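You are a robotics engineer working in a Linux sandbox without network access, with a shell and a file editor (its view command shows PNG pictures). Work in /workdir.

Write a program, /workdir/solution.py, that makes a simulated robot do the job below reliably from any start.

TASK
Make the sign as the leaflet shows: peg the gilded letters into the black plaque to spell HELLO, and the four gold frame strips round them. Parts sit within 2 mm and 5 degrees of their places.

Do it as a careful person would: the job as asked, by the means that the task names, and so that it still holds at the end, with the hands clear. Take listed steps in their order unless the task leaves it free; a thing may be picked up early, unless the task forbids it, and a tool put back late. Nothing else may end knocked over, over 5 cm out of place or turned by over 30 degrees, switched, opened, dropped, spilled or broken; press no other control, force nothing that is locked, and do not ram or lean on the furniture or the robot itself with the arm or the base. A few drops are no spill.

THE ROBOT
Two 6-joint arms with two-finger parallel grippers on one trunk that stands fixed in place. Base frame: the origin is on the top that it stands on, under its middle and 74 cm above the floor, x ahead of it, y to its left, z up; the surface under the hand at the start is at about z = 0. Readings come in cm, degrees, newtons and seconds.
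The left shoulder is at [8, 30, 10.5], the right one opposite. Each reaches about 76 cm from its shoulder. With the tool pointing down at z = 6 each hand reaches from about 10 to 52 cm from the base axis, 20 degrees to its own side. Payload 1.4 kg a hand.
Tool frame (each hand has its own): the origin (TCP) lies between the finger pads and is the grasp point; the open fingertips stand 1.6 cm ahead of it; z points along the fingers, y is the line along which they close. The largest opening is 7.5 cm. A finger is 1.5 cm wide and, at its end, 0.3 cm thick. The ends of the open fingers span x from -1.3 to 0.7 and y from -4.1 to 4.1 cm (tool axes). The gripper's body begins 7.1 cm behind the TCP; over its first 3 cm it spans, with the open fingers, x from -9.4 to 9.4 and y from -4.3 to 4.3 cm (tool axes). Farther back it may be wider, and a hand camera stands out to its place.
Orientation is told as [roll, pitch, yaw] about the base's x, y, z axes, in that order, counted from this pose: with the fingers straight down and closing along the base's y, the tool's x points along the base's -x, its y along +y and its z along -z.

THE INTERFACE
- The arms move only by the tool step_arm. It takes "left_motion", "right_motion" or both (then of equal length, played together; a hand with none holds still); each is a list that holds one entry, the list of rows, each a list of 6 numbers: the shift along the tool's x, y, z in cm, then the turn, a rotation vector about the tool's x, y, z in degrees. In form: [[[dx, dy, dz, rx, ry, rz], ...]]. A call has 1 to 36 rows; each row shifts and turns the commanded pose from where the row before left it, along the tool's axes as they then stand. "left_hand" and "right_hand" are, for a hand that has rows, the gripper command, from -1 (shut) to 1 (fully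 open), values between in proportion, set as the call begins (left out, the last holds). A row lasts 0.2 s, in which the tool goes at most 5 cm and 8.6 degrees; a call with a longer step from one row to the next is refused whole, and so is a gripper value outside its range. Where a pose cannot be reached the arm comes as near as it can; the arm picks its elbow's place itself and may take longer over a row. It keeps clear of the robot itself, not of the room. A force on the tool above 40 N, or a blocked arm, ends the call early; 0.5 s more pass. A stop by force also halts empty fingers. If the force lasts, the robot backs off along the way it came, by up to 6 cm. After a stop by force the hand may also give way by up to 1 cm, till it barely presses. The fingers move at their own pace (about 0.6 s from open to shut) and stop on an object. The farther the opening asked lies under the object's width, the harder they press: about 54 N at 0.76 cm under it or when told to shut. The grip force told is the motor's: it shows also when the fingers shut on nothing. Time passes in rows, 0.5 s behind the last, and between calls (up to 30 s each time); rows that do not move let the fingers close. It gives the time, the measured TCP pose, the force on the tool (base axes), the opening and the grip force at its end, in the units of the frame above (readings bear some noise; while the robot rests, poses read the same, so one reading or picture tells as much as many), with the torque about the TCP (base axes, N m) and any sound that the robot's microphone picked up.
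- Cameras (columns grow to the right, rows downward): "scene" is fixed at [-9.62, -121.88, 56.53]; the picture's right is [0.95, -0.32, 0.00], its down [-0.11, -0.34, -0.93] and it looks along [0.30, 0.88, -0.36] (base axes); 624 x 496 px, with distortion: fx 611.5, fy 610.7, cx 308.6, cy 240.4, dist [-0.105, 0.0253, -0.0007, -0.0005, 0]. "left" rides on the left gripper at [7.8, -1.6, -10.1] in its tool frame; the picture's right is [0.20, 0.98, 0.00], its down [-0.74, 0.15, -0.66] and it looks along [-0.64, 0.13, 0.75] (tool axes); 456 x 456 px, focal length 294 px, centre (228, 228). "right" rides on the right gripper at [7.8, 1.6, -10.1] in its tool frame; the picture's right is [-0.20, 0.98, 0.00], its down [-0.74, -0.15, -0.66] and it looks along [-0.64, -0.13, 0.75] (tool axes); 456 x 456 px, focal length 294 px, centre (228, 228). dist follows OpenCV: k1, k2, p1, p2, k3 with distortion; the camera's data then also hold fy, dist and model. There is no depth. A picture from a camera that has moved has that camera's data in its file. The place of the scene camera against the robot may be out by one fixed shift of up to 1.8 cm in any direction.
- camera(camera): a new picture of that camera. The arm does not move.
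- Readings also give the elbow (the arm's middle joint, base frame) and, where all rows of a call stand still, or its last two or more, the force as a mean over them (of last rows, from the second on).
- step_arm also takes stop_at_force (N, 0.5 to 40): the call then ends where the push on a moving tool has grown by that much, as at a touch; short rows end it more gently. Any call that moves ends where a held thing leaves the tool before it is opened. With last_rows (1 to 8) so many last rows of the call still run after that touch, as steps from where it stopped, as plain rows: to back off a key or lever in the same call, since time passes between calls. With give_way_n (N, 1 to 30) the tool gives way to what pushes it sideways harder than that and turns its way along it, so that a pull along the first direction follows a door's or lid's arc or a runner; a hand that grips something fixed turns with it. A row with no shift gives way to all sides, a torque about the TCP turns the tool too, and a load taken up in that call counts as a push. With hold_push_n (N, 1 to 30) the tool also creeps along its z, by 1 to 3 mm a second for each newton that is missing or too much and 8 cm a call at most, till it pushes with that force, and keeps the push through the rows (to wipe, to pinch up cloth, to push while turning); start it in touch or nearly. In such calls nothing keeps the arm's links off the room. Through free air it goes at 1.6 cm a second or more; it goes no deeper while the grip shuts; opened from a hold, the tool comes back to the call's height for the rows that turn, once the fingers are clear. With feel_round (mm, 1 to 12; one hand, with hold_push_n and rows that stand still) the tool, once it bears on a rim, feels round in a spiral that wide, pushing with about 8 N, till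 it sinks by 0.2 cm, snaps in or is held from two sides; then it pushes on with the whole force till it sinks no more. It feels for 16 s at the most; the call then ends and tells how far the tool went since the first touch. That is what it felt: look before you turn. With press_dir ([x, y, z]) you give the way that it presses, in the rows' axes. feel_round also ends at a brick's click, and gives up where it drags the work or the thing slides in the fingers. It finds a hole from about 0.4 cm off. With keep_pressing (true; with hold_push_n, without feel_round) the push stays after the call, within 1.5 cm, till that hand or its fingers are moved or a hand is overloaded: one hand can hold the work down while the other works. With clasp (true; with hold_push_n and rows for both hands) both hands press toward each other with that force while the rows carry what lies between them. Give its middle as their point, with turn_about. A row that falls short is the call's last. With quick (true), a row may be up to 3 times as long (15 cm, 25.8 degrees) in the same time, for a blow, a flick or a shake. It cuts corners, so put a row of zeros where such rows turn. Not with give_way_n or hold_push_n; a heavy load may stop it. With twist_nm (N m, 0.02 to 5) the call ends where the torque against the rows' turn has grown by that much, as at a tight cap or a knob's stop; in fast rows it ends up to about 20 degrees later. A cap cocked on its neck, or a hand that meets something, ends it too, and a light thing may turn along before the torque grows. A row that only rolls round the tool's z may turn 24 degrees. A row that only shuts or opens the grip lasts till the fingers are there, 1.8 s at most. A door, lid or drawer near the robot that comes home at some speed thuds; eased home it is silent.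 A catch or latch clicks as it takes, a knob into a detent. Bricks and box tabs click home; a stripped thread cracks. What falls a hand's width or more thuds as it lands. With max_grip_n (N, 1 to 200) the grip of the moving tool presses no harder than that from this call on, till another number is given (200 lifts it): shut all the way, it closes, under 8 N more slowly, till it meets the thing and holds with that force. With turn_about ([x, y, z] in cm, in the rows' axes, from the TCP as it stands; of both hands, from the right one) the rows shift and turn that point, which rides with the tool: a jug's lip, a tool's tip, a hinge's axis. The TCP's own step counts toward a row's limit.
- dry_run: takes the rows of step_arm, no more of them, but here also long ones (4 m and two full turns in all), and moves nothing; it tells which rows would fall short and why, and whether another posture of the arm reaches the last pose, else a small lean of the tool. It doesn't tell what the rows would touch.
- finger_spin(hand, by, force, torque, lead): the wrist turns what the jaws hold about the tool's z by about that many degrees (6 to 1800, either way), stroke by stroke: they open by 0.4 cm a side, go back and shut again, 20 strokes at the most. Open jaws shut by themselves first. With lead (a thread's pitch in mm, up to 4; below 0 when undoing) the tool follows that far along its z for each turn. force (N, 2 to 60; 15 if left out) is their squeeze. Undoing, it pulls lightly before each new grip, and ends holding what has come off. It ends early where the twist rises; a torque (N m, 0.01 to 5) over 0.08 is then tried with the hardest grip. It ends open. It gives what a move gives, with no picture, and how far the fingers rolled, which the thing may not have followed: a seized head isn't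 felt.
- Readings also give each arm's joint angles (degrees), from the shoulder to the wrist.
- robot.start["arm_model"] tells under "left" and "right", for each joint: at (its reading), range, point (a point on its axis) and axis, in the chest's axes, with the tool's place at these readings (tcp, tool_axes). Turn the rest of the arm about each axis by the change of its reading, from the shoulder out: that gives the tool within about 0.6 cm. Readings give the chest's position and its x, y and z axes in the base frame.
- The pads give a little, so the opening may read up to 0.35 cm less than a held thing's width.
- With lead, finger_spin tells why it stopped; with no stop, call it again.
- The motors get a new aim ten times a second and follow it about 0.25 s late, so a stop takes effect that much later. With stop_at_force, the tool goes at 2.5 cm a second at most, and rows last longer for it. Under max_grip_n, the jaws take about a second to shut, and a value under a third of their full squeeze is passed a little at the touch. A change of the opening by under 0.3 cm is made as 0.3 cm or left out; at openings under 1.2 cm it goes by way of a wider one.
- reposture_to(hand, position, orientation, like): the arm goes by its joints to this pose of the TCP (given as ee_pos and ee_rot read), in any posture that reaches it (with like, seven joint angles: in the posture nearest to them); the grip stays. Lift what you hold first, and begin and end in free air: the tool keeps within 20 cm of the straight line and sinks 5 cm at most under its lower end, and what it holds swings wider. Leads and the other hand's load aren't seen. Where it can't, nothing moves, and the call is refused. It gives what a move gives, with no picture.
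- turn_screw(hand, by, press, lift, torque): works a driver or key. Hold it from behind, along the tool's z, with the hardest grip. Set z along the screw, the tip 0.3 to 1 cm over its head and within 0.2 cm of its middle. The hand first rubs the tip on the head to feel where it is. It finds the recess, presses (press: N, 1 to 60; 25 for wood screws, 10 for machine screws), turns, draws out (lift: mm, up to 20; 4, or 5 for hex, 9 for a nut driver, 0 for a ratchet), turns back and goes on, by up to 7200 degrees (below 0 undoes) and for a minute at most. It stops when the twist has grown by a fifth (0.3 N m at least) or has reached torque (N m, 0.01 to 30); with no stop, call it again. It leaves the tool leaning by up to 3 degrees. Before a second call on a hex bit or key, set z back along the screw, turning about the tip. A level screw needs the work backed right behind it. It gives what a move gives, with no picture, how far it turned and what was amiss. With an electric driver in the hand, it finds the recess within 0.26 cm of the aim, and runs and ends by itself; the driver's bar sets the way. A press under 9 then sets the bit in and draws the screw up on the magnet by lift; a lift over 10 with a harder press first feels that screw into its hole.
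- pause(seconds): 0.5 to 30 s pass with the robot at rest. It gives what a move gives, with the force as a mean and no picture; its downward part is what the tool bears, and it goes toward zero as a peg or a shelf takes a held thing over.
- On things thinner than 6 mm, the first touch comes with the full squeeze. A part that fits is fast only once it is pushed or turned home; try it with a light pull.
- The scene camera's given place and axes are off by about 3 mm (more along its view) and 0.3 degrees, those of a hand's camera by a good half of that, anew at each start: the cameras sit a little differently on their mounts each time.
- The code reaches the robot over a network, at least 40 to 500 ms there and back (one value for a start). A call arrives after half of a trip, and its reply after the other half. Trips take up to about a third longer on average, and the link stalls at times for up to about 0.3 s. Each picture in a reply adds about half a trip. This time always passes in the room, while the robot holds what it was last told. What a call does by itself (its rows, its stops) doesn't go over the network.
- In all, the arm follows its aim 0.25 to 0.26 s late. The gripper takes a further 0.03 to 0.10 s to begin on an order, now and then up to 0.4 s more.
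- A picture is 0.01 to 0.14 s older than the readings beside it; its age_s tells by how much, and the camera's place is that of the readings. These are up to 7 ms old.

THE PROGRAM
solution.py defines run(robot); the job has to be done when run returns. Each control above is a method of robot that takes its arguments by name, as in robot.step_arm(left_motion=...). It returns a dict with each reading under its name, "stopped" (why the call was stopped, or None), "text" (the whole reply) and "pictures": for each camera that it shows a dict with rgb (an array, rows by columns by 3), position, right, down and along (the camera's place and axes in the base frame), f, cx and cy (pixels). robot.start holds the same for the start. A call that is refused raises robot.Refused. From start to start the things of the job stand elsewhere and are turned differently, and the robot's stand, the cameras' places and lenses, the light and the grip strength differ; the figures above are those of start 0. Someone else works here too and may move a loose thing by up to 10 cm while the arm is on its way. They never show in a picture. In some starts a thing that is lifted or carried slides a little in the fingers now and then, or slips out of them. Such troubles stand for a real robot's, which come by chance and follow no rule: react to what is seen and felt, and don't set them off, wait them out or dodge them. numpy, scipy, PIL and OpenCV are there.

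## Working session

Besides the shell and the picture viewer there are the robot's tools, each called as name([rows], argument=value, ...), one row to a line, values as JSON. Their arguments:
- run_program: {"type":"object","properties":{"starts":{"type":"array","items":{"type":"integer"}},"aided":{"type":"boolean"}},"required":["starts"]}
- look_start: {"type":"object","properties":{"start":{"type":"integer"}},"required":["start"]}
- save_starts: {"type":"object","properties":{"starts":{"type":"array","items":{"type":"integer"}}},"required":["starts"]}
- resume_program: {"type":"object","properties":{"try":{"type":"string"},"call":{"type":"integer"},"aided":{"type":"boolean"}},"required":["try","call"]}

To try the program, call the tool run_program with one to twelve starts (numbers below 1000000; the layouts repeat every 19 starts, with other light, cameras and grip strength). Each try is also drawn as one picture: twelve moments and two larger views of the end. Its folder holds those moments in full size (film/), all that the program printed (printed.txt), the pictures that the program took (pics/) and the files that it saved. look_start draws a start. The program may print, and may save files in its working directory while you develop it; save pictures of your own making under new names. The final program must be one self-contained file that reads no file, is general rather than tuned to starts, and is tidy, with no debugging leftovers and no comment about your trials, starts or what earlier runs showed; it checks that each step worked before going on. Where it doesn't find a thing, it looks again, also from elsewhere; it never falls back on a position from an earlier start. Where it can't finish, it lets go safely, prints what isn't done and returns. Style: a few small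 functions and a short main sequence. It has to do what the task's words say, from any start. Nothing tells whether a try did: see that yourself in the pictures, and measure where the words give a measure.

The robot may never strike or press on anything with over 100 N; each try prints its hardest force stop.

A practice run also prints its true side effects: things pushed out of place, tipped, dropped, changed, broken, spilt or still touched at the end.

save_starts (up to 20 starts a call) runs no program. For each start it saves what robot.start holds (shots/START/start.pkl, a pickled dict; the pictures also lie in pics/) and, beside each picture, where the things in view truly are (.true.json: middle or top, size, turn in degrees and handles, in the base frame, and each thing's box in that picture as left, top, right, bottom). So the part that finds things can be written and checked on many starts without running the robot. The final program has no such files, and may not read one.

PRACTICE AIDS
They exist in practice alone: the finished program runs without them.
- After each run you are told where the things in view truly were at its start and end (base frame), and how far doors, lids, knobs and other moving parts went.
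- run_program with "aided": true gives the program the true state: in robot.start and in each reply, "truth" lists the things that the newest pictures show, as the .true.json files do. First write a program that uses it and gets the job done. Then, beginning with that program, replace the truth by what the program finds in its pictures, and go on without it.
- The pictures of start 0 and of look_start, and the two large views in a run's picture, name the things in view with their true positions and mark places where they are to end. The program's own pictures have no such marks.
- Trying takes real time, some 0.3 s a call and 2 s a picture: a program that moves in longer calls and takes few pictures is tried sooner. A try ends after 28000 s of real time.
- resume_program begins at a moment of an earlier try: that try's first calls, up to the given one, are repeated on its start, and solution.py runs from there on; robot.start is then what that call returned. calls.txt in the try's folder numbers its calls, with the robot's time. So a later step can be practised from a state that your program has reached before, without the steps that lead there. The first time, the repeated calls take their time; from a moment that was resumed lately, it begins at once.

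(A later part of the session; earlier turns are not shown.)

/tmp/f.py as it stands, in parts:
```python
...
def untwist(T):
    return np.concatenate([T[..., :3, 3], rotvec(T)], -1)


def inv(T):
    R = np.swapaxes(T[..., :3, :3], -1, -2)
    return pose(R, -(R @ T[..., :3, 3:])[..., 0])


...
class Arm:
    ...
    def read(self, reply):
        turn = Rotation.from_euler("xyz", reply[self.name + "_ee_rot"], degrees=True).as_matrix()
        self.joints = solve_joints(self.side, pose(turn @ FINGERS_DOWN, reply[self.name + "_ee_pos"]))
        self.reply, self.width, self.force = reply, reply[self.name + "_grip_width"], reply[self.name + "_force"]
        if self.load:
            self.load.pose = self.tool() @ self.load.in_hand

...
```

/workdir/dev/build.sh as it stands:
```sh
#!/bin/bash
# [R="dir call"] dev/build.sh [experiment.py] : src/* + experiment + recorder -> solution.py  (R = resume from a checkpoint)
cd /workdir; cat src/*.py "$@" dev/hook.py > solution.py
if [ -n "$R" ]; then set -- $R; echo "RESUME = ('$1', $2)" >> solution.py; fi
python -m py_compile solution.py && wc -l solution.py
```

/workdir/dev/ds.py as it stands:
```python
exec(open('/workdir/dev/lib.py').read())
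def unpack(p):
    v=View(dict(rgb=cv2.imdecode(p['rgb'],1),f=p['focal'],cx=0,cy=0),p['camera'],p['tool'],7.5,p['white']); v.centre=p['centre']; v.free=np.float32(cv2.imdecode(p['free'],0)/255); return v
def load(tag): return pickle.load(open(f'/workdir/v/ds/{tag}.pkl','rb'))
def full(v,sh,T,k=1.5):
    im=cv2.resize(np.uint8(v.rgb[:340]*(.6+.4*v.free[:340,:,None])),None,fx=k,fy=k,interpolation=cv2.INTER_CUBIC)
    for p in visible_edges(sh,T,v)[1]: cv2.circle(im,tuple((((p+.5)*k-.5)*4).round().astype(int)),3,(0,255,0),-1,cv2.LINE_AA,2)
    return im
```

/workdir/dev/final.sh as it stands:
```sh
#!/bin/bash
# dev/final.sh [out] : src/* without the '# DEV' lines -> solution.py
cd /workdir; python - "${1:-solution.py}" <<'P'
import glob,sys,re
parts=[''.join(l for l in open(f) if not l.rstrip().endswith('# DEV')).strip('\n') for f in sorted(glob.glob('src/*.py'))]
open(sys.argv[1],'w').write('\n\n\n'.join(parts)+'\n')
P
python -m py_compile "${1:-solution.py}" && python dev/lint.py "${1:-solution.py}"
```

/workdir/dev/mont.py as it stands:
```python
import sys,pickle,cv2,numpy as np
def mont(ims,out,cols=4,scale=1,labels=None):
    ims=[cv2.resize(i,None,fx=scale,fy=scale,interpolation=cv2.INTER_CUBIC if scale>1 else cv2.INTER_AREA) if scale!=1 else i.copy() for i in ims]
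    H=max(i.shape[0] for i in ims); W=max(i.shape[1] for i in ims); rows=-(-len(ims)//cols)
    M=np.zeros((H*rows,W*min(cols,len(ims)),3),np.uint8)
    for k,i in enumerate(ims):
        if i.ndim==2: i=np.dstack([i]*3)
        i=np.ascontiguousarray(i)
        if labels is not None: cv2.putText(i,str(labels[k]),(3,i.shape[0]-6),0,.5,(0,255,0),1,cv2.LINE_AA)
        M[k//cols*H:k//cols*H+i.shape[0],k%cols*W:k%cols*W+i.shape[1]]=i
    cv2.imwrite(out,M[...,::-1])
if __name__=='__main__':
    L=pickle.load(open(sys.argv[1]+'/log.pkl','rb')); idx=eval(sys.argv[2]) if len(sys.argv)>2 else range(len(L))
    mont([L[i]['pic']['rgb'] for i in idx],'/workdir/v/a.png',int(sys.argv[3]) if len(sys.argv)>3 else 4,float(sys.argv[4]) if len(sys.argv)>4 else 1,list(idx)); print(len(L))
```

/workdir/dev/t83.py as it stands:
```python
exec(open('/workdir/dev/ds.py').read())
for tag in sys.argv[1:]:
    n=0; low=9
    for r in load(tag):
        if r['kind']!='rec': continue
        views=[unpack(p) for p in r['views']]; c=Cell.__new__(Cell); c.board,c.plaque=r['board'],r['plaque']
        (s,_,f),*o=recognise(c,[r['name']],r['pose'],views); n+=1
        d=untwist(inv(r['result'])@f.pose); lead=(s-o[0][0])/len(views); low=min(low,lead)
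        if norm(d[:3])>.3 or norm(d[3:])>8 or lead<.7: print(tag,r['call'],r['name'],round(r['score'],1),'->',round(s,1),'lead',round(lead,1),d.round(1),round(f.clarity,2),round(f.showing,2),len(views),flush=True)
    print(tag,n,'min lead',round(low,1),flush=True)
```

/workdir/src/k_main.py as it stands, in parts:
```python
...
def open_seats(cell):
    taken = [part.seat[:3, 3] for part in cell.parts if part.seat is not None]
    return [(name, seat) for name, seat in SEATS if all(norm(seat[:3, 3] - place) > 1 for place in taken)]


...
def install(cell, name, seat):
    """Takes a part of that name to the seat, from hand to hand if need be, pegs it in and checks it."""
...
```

```bash
cd /workdir && grep inspect runs/036_start111/log.txt | grep strip | cut -c1-160; export OMP_NUM_THREADS=1 OPENBLAS_NUM_THREADS=1; pkill -f mkds.py; sleep 1
tags=$(ls runs | grep -E '^(036|028|026)_' | sed 's/_start/_/' | sort -r | while read t; do [ -f v/ds/$t.pkl ] || echo $t; done)
nohup sh -c "echo $(echo $tags) | xargs -n1 -P2 python dev/mkds.py" > v/ds/log2.txt 2>&1 &
sleep 570; cat v/ds/log2.txt
```

```text
[141 376] inspect long strip [ 36.45  -3.14   2.18   0.8   -0.91 -88.57] 99 [('lo', 94)] 0.78 0.87
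[151 402] inspect long strip [ 41.01  -0.42   1.66  62.97 -63.34 -73.16] 92 [('lo', 89)] 0.63 0.86
[157 422] inspect long strip [ 41.12  -0.47   1.6   63.48 -63.16 -73.24] 103 [('lo', 100)] 0.57 0.78
[167 448] inspect long strip [ 39.76  -0.44   2.1    0.61  -0.73 -90.33] 251 [('lo', 239)] 0.73 0.85
[174 469] inspect short strip [  24.45  -33.04    1.94   -1.54    2.56 -166.99] 42 [('sh', 34)] 0.57 0.84
[180 484] inspect short strip [ 28.21 -18.44   1.73  -0.61  -5.59 179.35] 42 [('sh', 32)] 0.65 0.79
[425 956] inspect long strip [  16.15  -43.71    0.82   -0.09    0.06 -160.03] 86 [('lo', 83)] 0.65 0.77
036_109 end 553 554 34 98
036_110 end 597 598 32 103
036_108 end 608 609 33 102
036_107 end 608 609 33 101
036_105 end 526 527 38 97
036_106 end 664 665 36 125
036_104 end 568 569 31 115
036_103 end 506 507 29 103
036_102 end 550 551 33 112
036_101 end 652 653 34 122
```

```bash
cd /workdir && export OMP_NUM_THREADS=1 OPENBLAS_NUM_THREADS=1; cat > dev/t84.py <<'P'
exec(open('/workdir/dev/ds.py').read())
import os
n=0; j=0
for f in sorted(glob.glob('/workdir/v/ds/*.pkl')):
    tag=os.path.basename(f)[:-4]; prev=None
    for r in load(tag):
        if r['kind']!='hold': prev=None; continue
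        n+=1
        if 'result' not in r: print(tag,r['call'],r['name'],'unsure'); continue
        d=untwist(inv(r['pose'])@r['result'])
        if abs(d[0])>.3: j+=1; print(tag,r['call'],r['name'],'first' if prev is None else 'later',d.round(2))
        prev=r
print(n,j)
P
sleep 500; python dev/t84.py; cat v/ds/log2.txt | wc -l
```

```text
036_100 364 long strip first [ 0.37 -0.02 -0.   -0.07 -0.26  0.26]
036_103 414 short strip later [ 0.31 -0.04  0.28  0.04  4.09 -0.07]
042_130 417 long strip first [-1.25 -0.01  0.04 -0.14 -0.36 -0.07]
042_130 423 long strip later [-1.05  0.01  0.05 -0.25  0.42 -0.22]
042_130 429 long strip later [-1.05 -0.    0.01 -0.2   0.01 -0.01]
432 5
18
```

```bash
cd /workdir; pgrep -af mkds | head; cat v/ds/log2.txt | tail -26; ls v/ds/*.pkl | wc -l; diff -r src src_ctx10
```

```text
                                         ~~~~~~^^^
  File "<string>", line 25, in __init__
  File "<string>", line 16, in records
FileNotFoundError: [Errno 2] No such file or directory: '/workdir/runs/026_start79/rec.pkl'
Traceback (most recent call last):
  File "/workdir/dev/mkds.py", line 10, in <module>
    exec(compile(src,'sol','exec'),G); R=Replay(d); out=[]
                                         ~~~~~~^^^
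  File "<string>", line 25, in __init__
  File "<string>", line 16, in records
FileNotFoundError: [Errno 2] No such file or directory: '/workdir/runs/026_start78/rec.pkl'
Traceback (most recent call last):
  File "/workdir/dev/mkds.py", line 10, in <module>
    exec(compile(src,'sol','exec'),G); R=Replay(d); out=[]
                                         ~~~~~~^^^
  File "<string>", line 25, in __init__
  File "<string>", line 16, in records
FileNotFoundError: [Errno 2] No such file or directory: '/workdir/runs/026_start77/rec.pkl'
Traceback (most recent call last):
  File "/workdir/dev/mkds.py", line 10, in <module>
    exec(compile(src,'sol','exec'),G); R=Replay(d); out=[]
                                         ~~~~~~^^^
  File "<string>", line 25, in __init__
  File "<string>", line 16, in records
FileNotFoundError: [Errno 2] No such file or directory: '/workdir/runs/026_start76/rec.pkl'
028_88 end 609 610 36 98
25
diff -r src/h_survey.py src_ctx10/h_survey.py
135,137d134
<     if "strip" in names[0]:
<         _, name, fit = max(found, key=lambda entry: entry[0])
<         found += [trial(cell, name, start, views) for start in fit.pose @ shift(np.outer(span(-4, 4, 0.8), X))]
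diff -r src/i_plan.py src_ctx10/i_plan.py
5,6c5,6
< # What to do with a hold: peg the part into a seat, pass it to the taking hold at a meeting, or lay it down for takers.
< Way = collections.namedtuple("Way", "cost hold seat taking meeting takers", defaults=[None] * 4 + [()])
---
> # What to do with a hold: peg the part into a seat, or pass it to the taking hold, at a meeting or else by the table.
> Way = collections.namedtuple("Way", "cost hold seat taking meeting", defaults=[None] * 4)
65c65
<         return Way(hold.cost + RELAY_COST + wanted[0].cost + cell.whim(), hold, takers=wanted[:10])
---
>         return Way(hold.cost + RELAY_COST + wanted[0].cost + cell.whim(), hold, None, wanted[0])
diff -r src/j_handle.py src_ctx10/j_handle.py
130,131c130,131
< def free_spot(cell, arm, taking):
<     """The tool's pose for laying its load on the table, as flat as can be and in reach of the taking hold, or None."""
---
> def put_down(cell, arm, taking=None):
>     """Lays what the hand holds on a free spot of the table, as flat as can be and within reach of the taking hold."""
152,159d151
<             return tool
< 
< 
< def put_down(cell, arm, takers=()):
<     """Lays what the hand holds on a free spot of the table, if possible in reach of one of the taking holds."""
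<     for taking in (*takers, None):
<         tool = free_spot(cell, arm, taking)
<         if tool is not None:
162,163c154,155
<             log('  laid', untwist(arm.load.pose), arm.force, taking and [k for k, t in enumerate(takers) if t is taking])  # DEV
<             return let_go(arm, arm.load.width + GRIP_ROOM)
---
>             log('  laid', untwist(part.pose), arm.force)  # DEV
>             return let_go(arm, part.width + GRIP_ROOM)
305c297
<     put_down(cell, arm)
---
>     park(cell, cell.other(arm))
diff -r src/k_main.py src_ctx10/k_main.py
68c68
<             put_down(cell, arm, way.takers)
---
>             put_down(cell, arm, way.taking)
```

```bash
cd /workdir && export OMP_NUM_THREADS=1 OPENBLAS_NUM_THREADS=1; ls v/ds/*.pkl | xargs -n1 basename | sed 's/.pkl//' | grep -v -E '042_130|036_100|036_111' | xargs -n11 -P2 python dev/t83.py; python dev/t84.py
```

```text
028_88 4 min lead 1.1
028_99 5 min lead 1.2
028_89 5 min lead 1.4
036_101 4 min lead 0.9
036_102 4 min lead 1.2
028_90 5 min lead 1.0
036_103 4 min lead 1.2
028_91 6 min lead 1.1
036_104 4 min lead 1.2
028_92 5 min lead 0.9
036_105 4 min lead 1.2
028_93 5 min lead 1.2
036_106 5 min lead 1.1
028_94 4 min lead 1.2
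036_107 4 min lead 1.0
028_95 4 min lead 1.2
036_108 5 min lead 0.9
028_96 4 min lead 1.1
036_109 5 min lead 1.2
028_97 5 min lead 0.9
036_110 5 min lead 1.2
028_98 495 long strip 38.7 -> 38.7 lead 0.6 [-0. -0. -0. -0.  0.  0.] 0.59 0.73 4
028_98 18 min lead 0.6
028_89 375 long strip first [-0.35  0.02 -0.06 -0.13 -0.76 -0.17]
036_100 364 long strip first [ 0.37 -0.02 -0.   -0.07 -0.26  0.26]
036_103 414 short strip later [ 0.31 -0.04  0.28  0.04  4.09 -0.07]
042_130 417 long strip first [-1.25 -0.01  0.04 -0.14 -0.36 -0.07]
042_130 423 long strip later [-1.05  0.01  0.05 -0.25  0.42 -0.22]
042_130 429 long strip later [-1.05 -0.    0.01 -0.2   0.01 -0.01]
513 6
```

```bash
cd /workdir && cat dev/x_stretch.py; cat > dev/x_miss.py <<'P'

_sink, _misses = sink, [0]
def sink(*a):
    _misses[0] += 1
    return False if _misses[0] <= 3 else _sink(*a)
def make_sign(cell):
    install(cell, *open_seats(cell)[0])
P
R="042_start130 411" dev/build.sh dev/x_miss.py; sed -n '409,413p' runs/042_start130/calls.txt | cut -c1-150
```

```text
def make_sign(cell):
    install(cell, *open_seats(cell)[0])
    raise RuntimeError('enough')
2035 solution.py
409 868.9 s step_arm
410 870.5 s step_arm
411 870.8 s camera
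412 875.8 s step_arm
413 877.4 s step_arm
```

resume_program(try="042_start130", call=411)

```text
start 130: the program ran to its end; ended at 1134 s after 137 calls; force stops 0; side effects: none; picture: runs/043_start130/film.png
truly, at the start (base frame, cm): gilded letter middle [45.3, -27.3, 1.5], turned -173.0 degrees; gilded letter middle [39.4, 32.9, 2.3], turned -171.0 degrees; gilded letter middle [26.3, 39.9, 1.1], turned 14.0 degrees; gilded letter middle [14.6, 17.7, 1.1], turned 68.0 degrees; gilded letter middle [14.6, 2.0, 1.1], turned 40.0 degrees; long frame strip middle [37.3, -2.7, 2.4], turned 92.0 degrees; long frame strip middle [40.5, 0.0, 2.4], turned 90.0 degrees; short frame strip middle [29.3, -18.2, 2.2], turned 0.0 degrees; short frame strip middle [25.6, -32.6, 2.2], turned 13.0 degrees; sign project board middle [30.7, 0.0, 1.1], turned -90.0 degrees; sign leaflet middle [55.5, 2.1, 13.3], turned -91.0 degrees; black sign plaque middle [25.1, 0.0, 1.8], turned -90.0 degrees; masking tape middle [59.7, -67.0, 1.3], turned 110.0 degrees; thread spool middle [60.7, 67.0, 2.2], turned 90.0 degrees
truly, at the end (base frame, cm): gilded letter middle [25.1, 9.6, 2.7], turned -91.0 degrees; gilded letter middle [25.1, 4.7, 2.7], turned -90.0 degrees; gilded letter middle [25.1, 0.0, 2.7], turned -90.0 degrees; gilded letter middle [25.1, -4.8, 2.7], turned -90.0 degrees; gilded letter middle [25.1, -9.7, 2.7], turned 91.0 degrees; long frame strip middle [30.1, -0.1, 2.7], turned 90.0 degrees; long frame strip middle [20.1, -0.1, 2.7], turned -90.0 degrees; short frame strip middle [29.3, -18.2, 2.2], turned 0.0 degrees; short frame strip middle [25.6, -32.6, 2.2], turned 13.0 degrees
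454 Setback: the pegs of the long strip do not find their holes
The sign is made.
```

```bash
cd /workdir && grep -E "laid|inspect|SETBACK|seated" runs/043_start130/log.txt | cut -c1-170; dev/final.sh && cp solution.py dev/final_044.py && rm -rf src_ctx11 && cp -r src src_ctx11; grep -n "DEV\|log(\|snap(\|checkpoint" solution.py; awk 'length>120' solution.py | wc -l
```

```text
[451 936]   laid [ 24.79 -40.06   0.57  -0.13  -0.5   -0.22] [0.8, 0.3, 1.9] None
[454 941] SETBACK the pegs of the long strip do not find their holes 
[471 978] inspect long strip [ 23.67 -40.03   0.81   0.25  -2.2  179.79] 88 [('lo', 84)] 0.73 0.72
[477 995] inspect short strip [  24.36  -32.92    1.85   -0.95    0.83 -167.4 ] 51 [('sh', 42)] 0.72 0.85
[492 1022]   laid [  11.02  -45.14    0.75   -0.14    0.02 -159.47] [-1.0, 0.1, 1.5] [1]
[508 1056] inspect long strip [  10.99  -45.12    0.87   -0.46    2.21 -159.67] 105 [('lo', 100)] 0.67 0.8
[547 1127] seated long strip [-0.03 -0.02] 0.85 0.89; [-0.03 -0.01] 0.84 0.89; [0.6  0.63] 0.31 0.77; flip 0.7
1940 lines
unused globals ['run']
unused attrs set()
421:    """log(red / green) and log(green / blue) of each pixel."""
422:    return -np.diff(np.log(cv2.GaussianBlur(rgb.astype(np.float32), (0, 0), 0.8) + 8), axis=2)
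1211:    votes = sum(np.log(lookup(image, view.project(places))) for view, image in zip(views, maps))
0
```

run_program(starts=[138,139,140,141,142,143,144,145,146,147,148,149])

```text
start 138: the program ran to its end; ended at 1130 s after 547 calls; force stops 0; side effects: none; picture: runs/044_start138/film.png
truly, at the start (base frame, cm): gilded letter middle [20.0, -16.4, 1.1], turned -158.0 degrees; gilded letter middle [46.7, 34.6, 2.2], turned -156.0 degrees; gilded letter middle [45.4, 44.2, 1.1], turned 116.0 degrees; gilded letter middle [28.3, 43.2, 1.6], turned 141.0 degrees; gilded letter middle [24.7, 26.0, 2.2], turned -174.0 degrees; long frame strip middle [40.7, 5.0, 2.4], turned -90.0 degrees; long frame strip middle [45.5, 5.0, 2.4], turned 90.0 degrees; short frame strip middle [46.0, -27.3, 2.2], turned -155.0 degrees; short frame strip middle [36.5, -27.9, 1.7], turned -88.0 degrees; sign project board middle [35.7, 5.0, 1.1], turned -90.0 degrees; black sign plaque middle [30.1, 5.0, 1.8], turned -90.0 degrees; sign leaflet middle [62.5, 5.2, 13.3], turned -91.0 degrees; masking tape middle [64.7, -62.0, 1.3], turned 110.0 degrees
truly, at the end (base frame, cm): gilded letter middle [30.1, 14.6, 2.7], turned -90.0 degrees; gilded letter middle [30.1, 9.8, 2.7], turned -91.0 degrees; gilded letter middle [30.1, 0.2, 2.7], turned -90.0 degrees; gilded letter middle [30.1, 5.0, 2.7], turned -90.0 degrees; gilded letter middle [30.1, -4.6, 2.7], turned 90.0 degrees; long frame strip middle [25.1, 5.0, 2.7], turned -90.0 degrees; long frame strip middle [35.1, 5.0, 2.7], turned 90.0 degrees; short frame strip middle [30.1, -9.4, 2.7], turned -1.0 degrees; short frame strip middle [30.1, 19.4, 2.7], turned 180.0 degrees
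The sign is made.

start 139: the program ran to its end; ended at 1306 s after 575 calls; force stops 0; side effects: none; picture: runs/044_start139/film.png
truly, at the start (base frame, cm): gilded letter middle [35.4, -43.8, 2.2], turned 17.0 degrees; gilded letter middle [48.4, 10.4, 1.7], turned 49.0 degrees; gilded letter middle [28.1, 24.1, 1.8], turned 17.0 degrees; gilded letter middle [43.8, 23.2, 1.8], turned 85.0 degrees; gilded letter middle [19.4, 8.7, 1.1], turned -55.0 degrees; long frame strip middle [39.8, -16.6, 2.4], turned 95.0 degrees; long frame strip middle [45.5, -15.0, 2.4], turned 90.0 degrees; short frame strip middle [48.6, -39.7, 1.7], turned 11.0 degrees; short frame strip middle [17.5, -38.1, 1.1], turned -130.0 degrees; black sign plaque middle [30.1, -15.0, 1.8], turned -90.0 degrees; sign project board middle [35.7, -15.0, 1.1], turned -90.0 degrees
truly, at the end (base frame, cm): gilded letter middle [30.0, -10.2, 2.7], turned -90.0 degrees; gilded letter middle [30.0, -19.8, 2.7], turned -90.0 degrees; gilded letter middle [30.0, -15.0, 2.7], turned -90.0 degrees; gilded letter middle [30.0, -24.6, 2.7], turned -90.0 degrees; long frame strip middle [25.0, -15.0, 2.7], turned -90.0 degrees; long frame strip middle [35.1, -15.0, 2.7], turned 90.0 degrees; short frame strip middle [30.1, -29.4, 2.7], turned -1.0 degrees; black sign plaque middle [30.1, -15.0, 1.8], turned -90.0 degrees
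The sign is made.

start 140: the program ran to its end; ended at 1336 s after 616 calls; force stops 0; side effects: none; picture: runs/044_start140/film.png
truly, at the start (base frame, cm): gilded letter middle [41.8, -38.3, 2.2], turned 94.0 degrees; gilded letter middle [51.3, 30.3, 1.8], turned 16.0 degrees; gilded letter middle [19.1, 9.3, 1.1], turned -156.0 degrees; gilded letter middle [36.8, 33.9, 1.1], turned 72.0 degrees; gilded letter middle [26.2, 35.4, 1.1], turned 19.0 degrees; long frame strip middle [40.7, -5.0, 2.4], turned -90.0 degrees; long frame strip middle [45.5, -5.0, 2.4], turned 90.0 degrees; short frame strip middle [46.5, -28.3, 2.3], turned -177.0 degrees; short frame strip middle [24.0, -36.0, 1.7], turned 156.0 degrees; black sign plaque middle [30.1, -5.0, 1.8], turned -90.0 degrees; sign project board middle [35.7, -5.0, 1.1], turned -90.0 degrees; sign leaflet middle [62.4, -4.6, 13.3], turned -89.0 degrees; thread spool middle [65.7, 62.0, 2.2], turned 90.0 degrees
truly, at the end (base frame, cm): gilded letter middle [30.1, 4.5, 2.7], turned 90.0 degrees; gilded letter middle [30.1, -0.2, 2.7], turned -90.0 degrees; gilded letter middle [30.1, -9.8, 2.7], turned -90.0 degrees; gilded letter middle [30.1, -5.0, 2.7], turned -90.0 degrees; gilded letter middle [30.1, -14.6, 2.7], turned 90.0 degrees; long frame strip middle [25.1, -5.1, 2.7], turned -90.0 degrees; long frame strip middle [35.2, -5.1, 2.7], turned 90.0 degrees; short frame strip middle [30.2, 9.4, 2.7], turned 180.0 degrees; short frame strip middle [30.1, -19.5, 2.7], turned 0.0 degrees
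The sign is made.

start 141: the program ran to its end; ended at 1029 s after 540 calls; force stops 0; side effects: none; picture: runs/044_start141/film.png
truly, at the start (base frame, cm): gilded letter middle [25.9, -33.7, 2.2], turned -165.0 degrees; gilded letter middle [38.1, 33.5, 1.1], turned -74.0 degrees; gilded letter middle [29.6, 34.9, 1.1], turned 94.0 degrees; gilded letter middle [46.8, 21.5, 2.2], turned -34.0 degrees; gilded letter middle [22.7, 17.5, 1.7], turned -108.0 degrees; long frame strip middle [40.7, -5.0, 2.4], turned -90.0 degrees; long frame strip middle [45.5, -5.0, 2.4], turned 90.0 degrees; short frame strip middle [36.8, -48.0, 0.6], turned 165.0 degrees; short frame strip middle [43.3, -23.4, 2.2], turned 178.0 degrees; black sign plaque middle [30.1, -5.0, 1.8], turned -90.0 degrees; sign project board middle [35.7, -5.0, 1.1], turned -90.0 degrees; sign leaflet middle [62.0, -3.0, 13.3], turned -92.0 degrees; thread spool middle [65.7, 62.0, 2.2], turned 90.0 degrees
truly, at the end (base frame, cm): gilded letter middle [30.1, 4.6, 2.7], turned -90.0 degrees; gilded letter middle [30.1, -0.2, 2.7], turned -90.0 degrees; gilded letter middle [30.1, -5.0, 2.7], turned -89.0 degrees; gilded letter middle [30.1, -14.7, 2.7], turned -90.0 degrees; long frame strip middle [25.1, -5.0, 2.7], turned -90.0 degrees; long frame strip middle [35.1, -5.1, 2.7], turned 90.0 degrees; short frame strip middle [30.1, -19.4, 2.7], turned 0.0 degrees; short frame strip middle [30.1, 9.4, 2.7], turned -179.0 degrees
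The sign is made.

start 142: the program ran to its end; ended at 1037 s after 580 calls; force stops 0; side effects: none; picture: runs/044_start142/film.png
truly, at the start (base frame, cm): gilded letter middle [26.5, -30.8, 2.2], turned 41.0 degrees; gilded letter middle [47.1, 32.6, 1.7], turned -126.0 degrees; gilded letter middle [29.1, 43.5, 1.8], turned -61.0 degrees; gilded letter middle [19.6, 23.7, 1.8], turned -78.0 degrees; gilded letter middle [41.6, 39.9, 1.1], turned -171.0 degrees; long frame strip middle [40.7, 0.0, 2.4], turned -90.0 degrees; long frame strip middle [45.5, 0.0, 2.4], turned 90.0 degrees; short frame strip middle [19.8, -22.2, 1.1], turned -103.0 degrees; short frame strip middle [35.5, -32.8, 2.2], turned -63.0 degrees; sign project board middle [35.7, 0.0, 1.1], turned -90.0 degrees; black sign plaque middle [30.1, 0.0, 1.8], turned -90.0 degrees; sign leaflet middle [62.8, 2.3, 13.3], turned -91.0 degrees
truly, at the end (base frame, cm): gilded letter middle [30.1, 9.6, 2.7], turned 90.0 degrees; gilded letter middle [30.1, 4.8, 2.7], turned -90.0 degrees; gilded letter middle [30.1, 0.0, 2.7], turned -90.0 degrees; gilded letter middle [30.1, -4.8, 2.7], turned -91.0 degrees; gilded letter middle [30.1, -9.6, 2.7], turned 90.0 degrees; long frame strip middle [25.1, 0.0, 2.7], turned -90.0 degrees; long frame strip middle [35.1, -0.1, 2.7], turned 90.0 degrees; short frame strip middle [30.1, 14.3, 2.7], turned 180.0 degrees; short frame strip middle [30.0, -14.5, 2.7], turned 0.0 degrees
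Setback: the L slipped out of the fingers
The sign is made.

start 143: the program ran to its end; ended at 1106 s after 611 calls; force stops 0; side effects: none; picture: runs/044_start143/film.png
truly, at the start (base frame, cm): gilded letter middle [34.0, 44.2, 1.1], turned 34.0 degrees; gilded letter middle [52.2, 35.1, 1.1], turned 13.0 degrees; gilded letter middle [37.1, 24.9, 2.2], turned 45.0 degrees; gilded letter middle [21.8, 28.4, 1.6], turned -76.0 degrees; long frame strip middle [40.7, 5.0, 2.4], turned -90.0 degrees; long frame strip middle [45.5, 5.0, 2.4], turned 90.0 degrees; short frame strip middle [32.3, -26.4, 1.7], turned -160.0 degrees; short frame strip middle [45.5, -30.5, 1.7], turned -91.0 degrees; sign project board middle [35.7, 5.0, 1.1], turned -90.0 degrees; black sign plaque middle [30.1, 5.0, 1.8], turned -90.0 degrees; sign leaflet middle [62.7, 4.3, 13.3], turned -89.0 degrees; masking tape middle [64.7, -62.0, 1.3], turned 110.0 degrees
truly, at the end (base frame, cm): gilded letter middle [30.1, 14.5, 2.7], turned -90.0 degrees; gilded letter middle [30.1, 9.7, 2.7], turned -91.0 degrees; gilded letter middle [30.1, 0.1, 2.7], turned -90.0 degrees; gilded letter middle [30.1, 4.9, 2.7], turned -90.0 degrees; gilded letter middle [30.1, -4.7, 2.7], turned 90.0 degrees; long frame strip middle [25.1, 5.0, 2.7], turned -90.0 degrees; long frame strip middle [35.1, 4.9, 2.7], turned 90.0 degrees; short frame strip middle [30.2, 19.3, 2.7], turned -180.0 degrees; short frame strip middle [30.1, -9.4, 2.7], turned 0.0 degrees
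Setback: the long strip is not home
The sign is made.

start 144: the program ran to its end; ended at 1024 s after 567 calls; force stops 0; side effects: none; picture: runs/044_start144/film.png
truly, at the start (base frame, cm): gilded letter middle [40.6, -33.8, 2.2], turned 164.0 degrees; gilded letter middle [12.9, 20.6, 1.1], turned -169.0 degrees; gilded letter middle [44.2, 25.8, 1.7], turned -88.0 degrees; gilded letter middle [44.8, 34.7, 1.8], turned -175.0 degrees; gilded letter middle [32.2, 38.5, 1.6], turned -11.0 degrees; long frame strip middle [35.7, 0.0, 2.4], turned -90.0 degrees; long frame strip middle [44.1, -4.2, 1.7], turned 87.0 degrees; short frame strip middle [18.9, -23.1, 1.7], turned 120.0 degrees; short frame strip middle [28.8, -32.0, 1.7], turned 3.0 degrees; sign project board middle [30.7, 0.0, 1.1], turned -90.0 degrees; sign leaflet middle [56.7, -2.5, 13.3], turned -90.0 degrees; black sign plaque middle [25.1, 0.0, 1.8], turned -90.0 degrees; masking tape middle [59.7, -67.0, 1.3], turned 110.0 degrees; thread spool middle [60.7, 67.0, 2.2], turned 90.0 degrees
truly, at the end (base frame, cm): gilded letter middle [25.0, 9.6, 2.7], turned 90.0 degrees; gilded letter middle [25.1, 4.8, 2.7], turned -89.0 degrees; gilded letter middle [25.1, 0.0, 2.7], turned -90.0 degrees; gilded letter middle [25.1, -4.8, 2.7], turned -90.0 degrees; gilded letter middle [25.1, -9.6, 2.7], turned -89.0 degrees; long frame strip middle [20.0, 0.0, 2.7], turned -90.0 degrees; long frame strip middle [30.1, 0.0, 2.7], turned 90.0 degrees; short frame strip middle [25.1, -14.4, 2.7], turned 0.0 degrees; short frame strip middle [25.0, 14.4, 2.7], turned -179.0 degrees
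Setback: the E is not where it was
The sign is made.

start 145: the program ran to its end; ended at 1113 s after 582 calls; force stops 0; side effects: none; picture: runs/044_start145/film.png
truly, at the start (base frame, cm): gilded letter middle [32.0, -31.5, 2.2], turned -158.0 degrees; gilded letter middle [22.7, 25.2, 1.7], turned -120.0 degrees; gilded letter middle [25.8, 42.8, 1.8], turned -51.0 degrees; gilded letter middle [17.5, 12.9, 1.8], turned -13.0 degrees; gilded letter middle [30.7, 24.0, 2.4], turned -90.0 degrees; long frame strip middle [40.7, 0.0, 2.4], turned -90.0 degrees; long frame strip middle [45.5, 0.0, 2.4], turned 90.0 degrees; short frame strip middle [47.9, -35.6, 1.7], turned -109.0 degrees; short frame strip middle [40.5, -30.4, 1.7], turned 101.0 degrees; sign project board middle [35.7, 0.0, 1.1], turned -90.0 degrees; black sign plaque middle [30.1, 0.0, 1.8], turned -90.0 degrees; sign leaflet middle [62.7, -4.3, 13.3], turned -92.0 degrees
truly, at the end (base frame, cm): gilded letter middle [30.2, 9.6, 2.7], turned -90.0 degrees; gilded letter middle [30.2, 4.8, 2.7], turned -90.0 degrees; gilded letter middle [30.2, -4.8, 2.7], turned -90.0 degrees; gilded letter middle [30.2, 0.0, 2.7], turned -90.0 degrees; gilded letter middle [30.2, -9.6, 2.7], turned -91.0 degrees; long frame strip middle [25.2, 0.0, 2.7], turned -90.0 degrees; long frame strip middle [35.2, 0.0, 2.7], turned 90.0 degrees; short frame strip middle [30.2, -14.4, 2.7], turned 0.0 degrees; short frame strip middle [30.2, 14.4, 2.7], turned 180.0 degrees
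The sign is made.

start 146: the program ran to its end; ended at 1015 s after 565 calls; force stops 0; side effects: none; picture: runs/044_start146/film.png
truly, at the start (base frame, cm): gilded letter middle [38.4, -23.8, 2.2], turned -170.0 degrees; gilded letter middle [27.7, 48.1, 1.5], turned -44.0 degrees; gilded letter middle [51.8, 40.3, 1.1], turned 9.0 degrees; gilded letter middle [40.1, 52.5, 1.8], turned -58.0 degrees; gilded letter middle [20.3, 42.1, 1.1], turned -164.0 degrees; long frame strip middle [40.7, 10.0, 2.4], turned -90.0 degrees; long frame strip middle [51.0, 9.1, 1.1], turned 87.0 degrees; short frame strip middle [45.3, -17.4, 2.4], turned 119.0 degrees; short frame strip middle [28.4, -23.3, 2.2], turned -51.0 degrees; masking tape middle [64.7, -57.0, 1.3], turned 110.0 degrees; sign project board middle [35.7, 10.0, 1.1], turned -90.0 degrees; black sign plaque middle [30.1, 10.0, 1.8], turned -90.0 degrees; sign leaflet middle [62.6, 8.8, 13.3], turned -88.0 degrees
truly, at the end (base frame, cm): gilded letter middle [30.1, 19.7, 2.7], turned -90.0 degrees; gilded letter middle [30.1, 14.8, 2.7], turned -90.0 degrees; gilded letter middle [30.1, 10.0, 2.7], turned -90.0 degrees; gilded letter middle [30.1, 5.2, 2.7], turned -90.0 degrees; gilded letter middle [30.1, 0.5, 2.7], turned 90.0 degrees; long frame strip middle [25.1, 10.1, 2.7], turned -90.0 degrees; long frame strip middle [35.1, 10.0, 2.7], turned 90.0 degrees; short frame strip middle [30.1, -4.3, 2.7], turned 0.0 degrees; short frame strip middle [30.1, 24.4, 2.7], turned -180.0 degrees
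The sign is made.

start 147: the program ran to its end; ended at 1521 s after 690 calls; force stops 0; side effects: none; picture: runs/044_start147/film.png
truly, at the start (base frame, cm): gilded letter middle [27.3, 42.8, 1.6], turned 162.0 degrees; gilded letter middle [40.2, 45.2, 1.1], turned 98.0 degrees; gilded letter middle [45.9, 28.3, 2.3], turned -81.0 degrees; gilded letter middle [20.3, 2.2, 1.1], turned 165.0 degrees; long frame strip middle [40.7, 5.0, 2.4], turned -90.0 degrees; long frame strip middle [46.9, 2.0, 2.1], turned 79.0 degrees; short frame strip middle [48.4, -25.1, 1.6], turned -56.0 degrees; short frame strip middle [36.7, -26.0, 2.2], turned -95.0 degrees; sign project board middle [35.7, 5.0, 1.1], turned -90.0 degrees; black sign plaque middle [30.1, 5.0, 1.8], turned -90.0 degrees; sign leaflet middle [62.6, 6.9, 13.3], turned -89.0 degrees; masking tape middle [64.7, -62.0, 1.3], turned 110.0 degrees
truly, at the end (base frame, cm): gilded letter middle [30.2, 14.6, 2.7], turned 90.0 degrees; gilded letter middle [30.2, 9.8, 2.7], turned -90.0 degrees; gilded letter middle [30.1, 0.2, 2.7], turned -90.0 degrees; gilded letter middle [30.1, 5.0, 2.7], turned -90.0 degrees; gilded letter middle [30.1, -4.6, 2.7], turned 90.0 degrees; long frame strip middle [25.1, 5.0, 2.7], turned -90.0 degrees; long frame strip middle [35.1, 5.0, 2.7], turned 90.0 degrees; short frame strip middle [30.1, 19.4, 2.7], turned -180.0 degrees; short frame strip middle [30.1, -9.4, 2.7], turned 0.0 degrees
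Setback: the short strip is not where it was
Setback: the short strip slipped out of the fingers
The sign is made.

start 148: the program ran to its end; ended at 1460 s after 790 calls; force stops 0; side effects: none; picture: runs/044_start148/film.png
truly, at the start (base frame, cm): gilded letter middle [22.3, 34.4, 1.5], turned 175.0 degrees; gilded letter middle [36.9, 44.0, 1.7], turned 9.0 degrees; gilded letter middle [30.6, 43.8, 1.8], turned 90.0 degrees; gilded letter middle [20.3, 12.0, 1.1], turned -10.0 degrees; long frame strip middle [40.7, 5.0, 2.4], turned -90.0 degrees; long frame strip middle [45.5, 5.0, 2.4], turned 90.0 degrees; short frame strip middle [29.3, -26.0, 2.2], turned -21.0 degrees; short frame strip middle [48.9, -25.8, 1.7], turned -152.0 degrees; sign project board middle [35.7, 5.0, 1.1], turned -90.0 degrees; black sign plaque middle [30.1, 5.0, 1.8], turned -90.0 degrees; sign leaflet middle [60.8, 9.4, 13.3], turned -89.0 degrees; masking tape middle [64.7, -62.0, 1.3], turned 110.0 degrees
truly, at the end (base frame, cm): gilded letter middle [30.0, 14.5, 2.7], turned 90.0 degrees; gilded letter middle [30.1, 9.7, 2.7], turned -90.0 degrees; gilded letter middle [30.1, 4.9, 2.7], turned -89.0 degrees; gilded letter middle [30.1, 0.1, 2.7], turned -90.0 degrees; gilded letter middle [30.1, -4.7, 2.7], turned -90.0 degrees; long frame strip middle [25.1, 4.9, 2.7], turned -90.0 degrees; long frame strip middle [35.1, 4.9, 2.7], turned 90.0 degrees; short frame strip middle [30.1, -9.5, 2.7], turned 0.0 degrees; short frame strip middle [30.0, 19.3, 2.7], turned -180.0 degrees
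Setback: it is not clear how the short strip sits in the fingers
Setback: the pegs of the short strip do not find their holes
Setback: the pegs of the short strip do not find their holes
The sign is made.

start 149: the program ran to its end; ended at 1051 s after 550 calls; force stops 0; side effects: none; picture: runs/044_start149/film.png
truly, at the start (base frame, cm): gilded letter middle [45.3, -27.3, 1.5], turned -173.0 degrees; gilded letter middle [39.4, 32.9, 2.3], turned -171.0 degrees; gilded letter middle [26.3, 39.9, 1.1], turned 14.0 degrees; gilded letter middle [14.6, 17.7, 1.1], turned 68.0 degrees; gilded letter middle [14.6, 2.0, 1.1], turned 40.0 degrees; long frame strip middle [37.3, -2.7, 2.4], turned 92.0 degrees; long frame strip middle [40.5, 0.0, 2.4], turned 90.0 degrees; short frame strip middle [29.3, -18.2, 2.2], turned 0.0 degrees; short frame strip middle [25.6, -32.6, 2.2], turned 13.0 degrees; sign project board middle [30.7, 0.0, 1.1], turned -90.0 degrees; sign leaflet middle [55.5, 2.1, 13.3], turned -91.0 degrees; black sign plaque middle [25.1, 0.0, 1.8], turned -90.0 degrees; masking tape middle [59.7, -67.0, 1.3], turned 110.0 degrees; thread spool middle [60.7, 67.0, 2.2], turned 90.0 degrees
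truly, at the end (base frame, cm): gilded letter middle [25.0, 9.6, 2.7], turned -89.0 degrees; gilded letter middle [25.1, 4.7, 2.7], turned -90.0 degrees; gilded letter middle [25.1, -0.1, 2.7], turned -90.0 degrees; gilded letter middle [25.1, -4.9, 2.7], turned -90.0 degrees; gilded letter middle [25.1, -9.7, 2.7], turned 90.0 degrees; long frame strip middle [30.0, -0.1, 2.7], turned 90.0 degrees; long frame strip middle [20.0, 0.0, 2.7], turned -90.0 degrees; short frame strip middle [25.1, 14.3, 2.7], turned 180.0 degrees; short frame strip middle [25.0, -14.4, 2.7], turned 0.0 degrees
The sign is made.
```

```bash
cd /workdir; cat dev/ends.py; python dev/ends.py 044
```

```text
import sys,glob,cv2,numpy as np
sys.path.insert(0,'/workdir/dev')
from mont import mont
import json
ims=[]
for d in sorted(glob.glob(f'/workdir/runs/{sys.argv[1]}_start*')):
    fs=sorted(glob.glob(d+'/pics/*.png'))
    row=[]
    for f in fs[-3:-1]:
        im=cv2.imread(f)[...,::-1]
        m=(im[...,0].astype(int)-im[...,1]>60)&(im[...,2].astype(int)-im[...,1]>40)
        ys,xs=np.nonzero(m); cy=int(np.clip(np.median(ys),120,336)); cx=int(np.clip(np.median(xs),160,296))
        row.append(cv2.resize(im[cy-120:cy+120,cx-160:cx+160],(240,180),interpolation=cv2.INTER_AREA))
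    im=np.ascontiguousarray(np.hstack(row)); cv2.putText(im,d.split('start')[1],(4,16),0,.6,(0,255,0),2); ims.append(im)
mont(ims,'/workdir/v/a.png',3)
```

View /workdir/v/a.png

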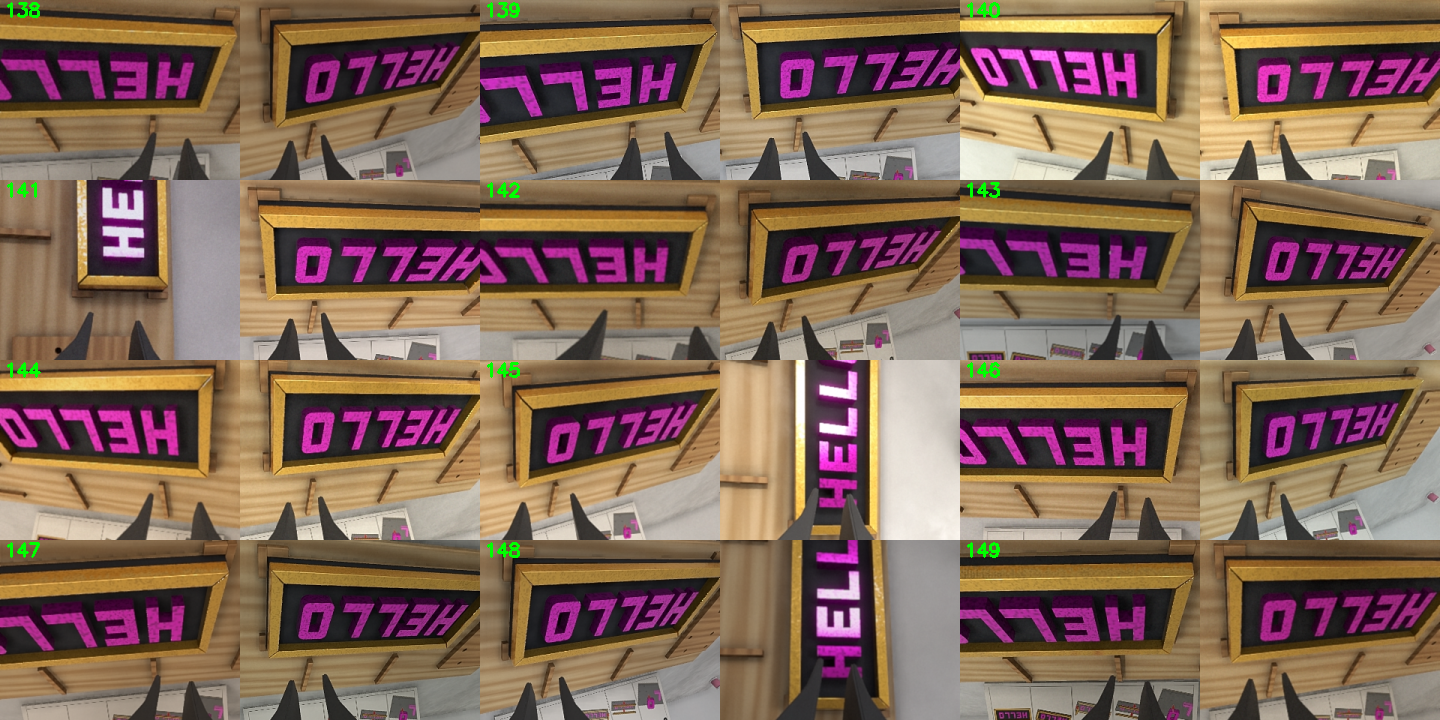

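```bash
cd /workdir && dev/build.sh
```

```text
2027 solution.py
```

run_program(starts=[148,143])

```text
start 148: the program ran to its end; ended at 1347 s after 735 calls; force stops 0; side effects: none; picture: runs/045_start148/film.png
truly, at the start (base frame, cm): gilded letter middle [22.3, 34.4, 1.5], turned 175.0 degrees; gilded letter middle [36.9, 44.0, 1.7], turned 9.0 degrees; gilded letter middle [30.6, 43.8, 1.8], turned 90.0 degrees; gilded letter middle [20.3, 12.0, 1.1], turned -10.0 degrees; long frame strip middle [40.7, 5.0, 2.4], turned -90.0 degrees; long frame strip middle [45.5, 5.0, 2.4], turned 90.0 degrees; short frame strip middle [29.3, -26.0, 2.2], turned -21.0 degrees; short frame strip middle [48.9, -25.8, 1.7], turned -152.0 degrees; sign project board middle [35.7, 5.0, 1.1], turned -90.0 degrees; black sign plaque middle [30.1, 5.0, 1.8], turned -90.0 degrees; sign leaflet middle [60.8, 9.4, 13.3], turned -89.0 degrees; masking tape middle [64.7, -62.0, 1.3], turned 110.0 degrees
truly, at the end (base frame, cm): gilded letter middle [30.1, 14.6, 2.7], turned 90.0 degrees; gilded letter middle [30.1, 9.8, 2.7], turned -90.0 degrees; gilded letter middle [30.1, 5.0, 2.7], turned -90.0 degrees; gilded letter middle [30.1, 0.2, 2.7], turned -90.0 degrees; long frame strip middle [25.1, 5.0, 2.7], turned -90.0 degrees; long frame strip middle [35.1, 5.0, 2.7], turned 90.0 degrees; short frame strip middle [30.1, -9.4, 2.7], turned 0.0 degrees; short frame strip middle [30.0, 19.4, 2.7], turned -179.0 degrees
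433 Setback: the long strip is not home
617 Setback: the pegs of the short strip do not find their holes
The sign is made.

start 143: the program ran to its end; ended at 955 s after 545 calls; force stops 0; side effects: none; picture: runs/045_start143/film.png
truly, at the start (base frame, cm): gilded letter middle [34.0, 44.2, 1.1], turned 34.0 degrees; gilded letter middle [52.2, 35.1, 1.1], turned 13.0 degrees; gilded letter middle [37.1, 24.9, 2.2], turned 45.0 degrees; gilded letter middle [21.8, 28.4, 1.6], turned -76.0 degrees; long frame strip middle [40.7, 5.0, 2.4], turned -90.0 degrees; long frame strip middle [45.5, 5.0, 2.4], turned 90.0 degrees; short frame strip middle [32.3, -26.4, 1.7], turned -160.0 degrees; short frame strip middle [45.5, -30.5, 1.7], turned -91.0 degrees; sign project board middle [35.7, 5.0, 1.1], turned -90.0 degrees; black sign plaque middle [30.1, 5.0, 1.8], turned -90.0 degrees; sign leaflet middle [62.7, 4.3, 13.3], turned -89.0 degrees; masking tape middle [64.7, -62.0, 1.3], turned 110.0 degrees
truly, at the end (base frame, cm): gilded letter middle [30.1, 14.6, 2.7], turned -90.0 degrees; gilded letter middle [30.1, 9.8, 2.7], turned -90.0 degrees; gilded letter middle [30.1, 0.2, 2.7], turned -90.0 degrees; gilded letter middle [30.2, 5.0, 2.7], turned -90.0 degrees; gilded letter middle [30.2, -4.6, 2.7], turned 90.0 degrees; long frame strip middle [25.1, 5.0, 2.7], turned -90.0 degrees; long frame strip middle [35.1, 5.0, 2.7], turned 90.0 degrees; short frame strip middle [30.2, 19.4, 2.7], turned -180.0 degrees; short frame strip middle [30.1, -9.4, 2.7], turned 0.0 degrees
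The sign is made.
```

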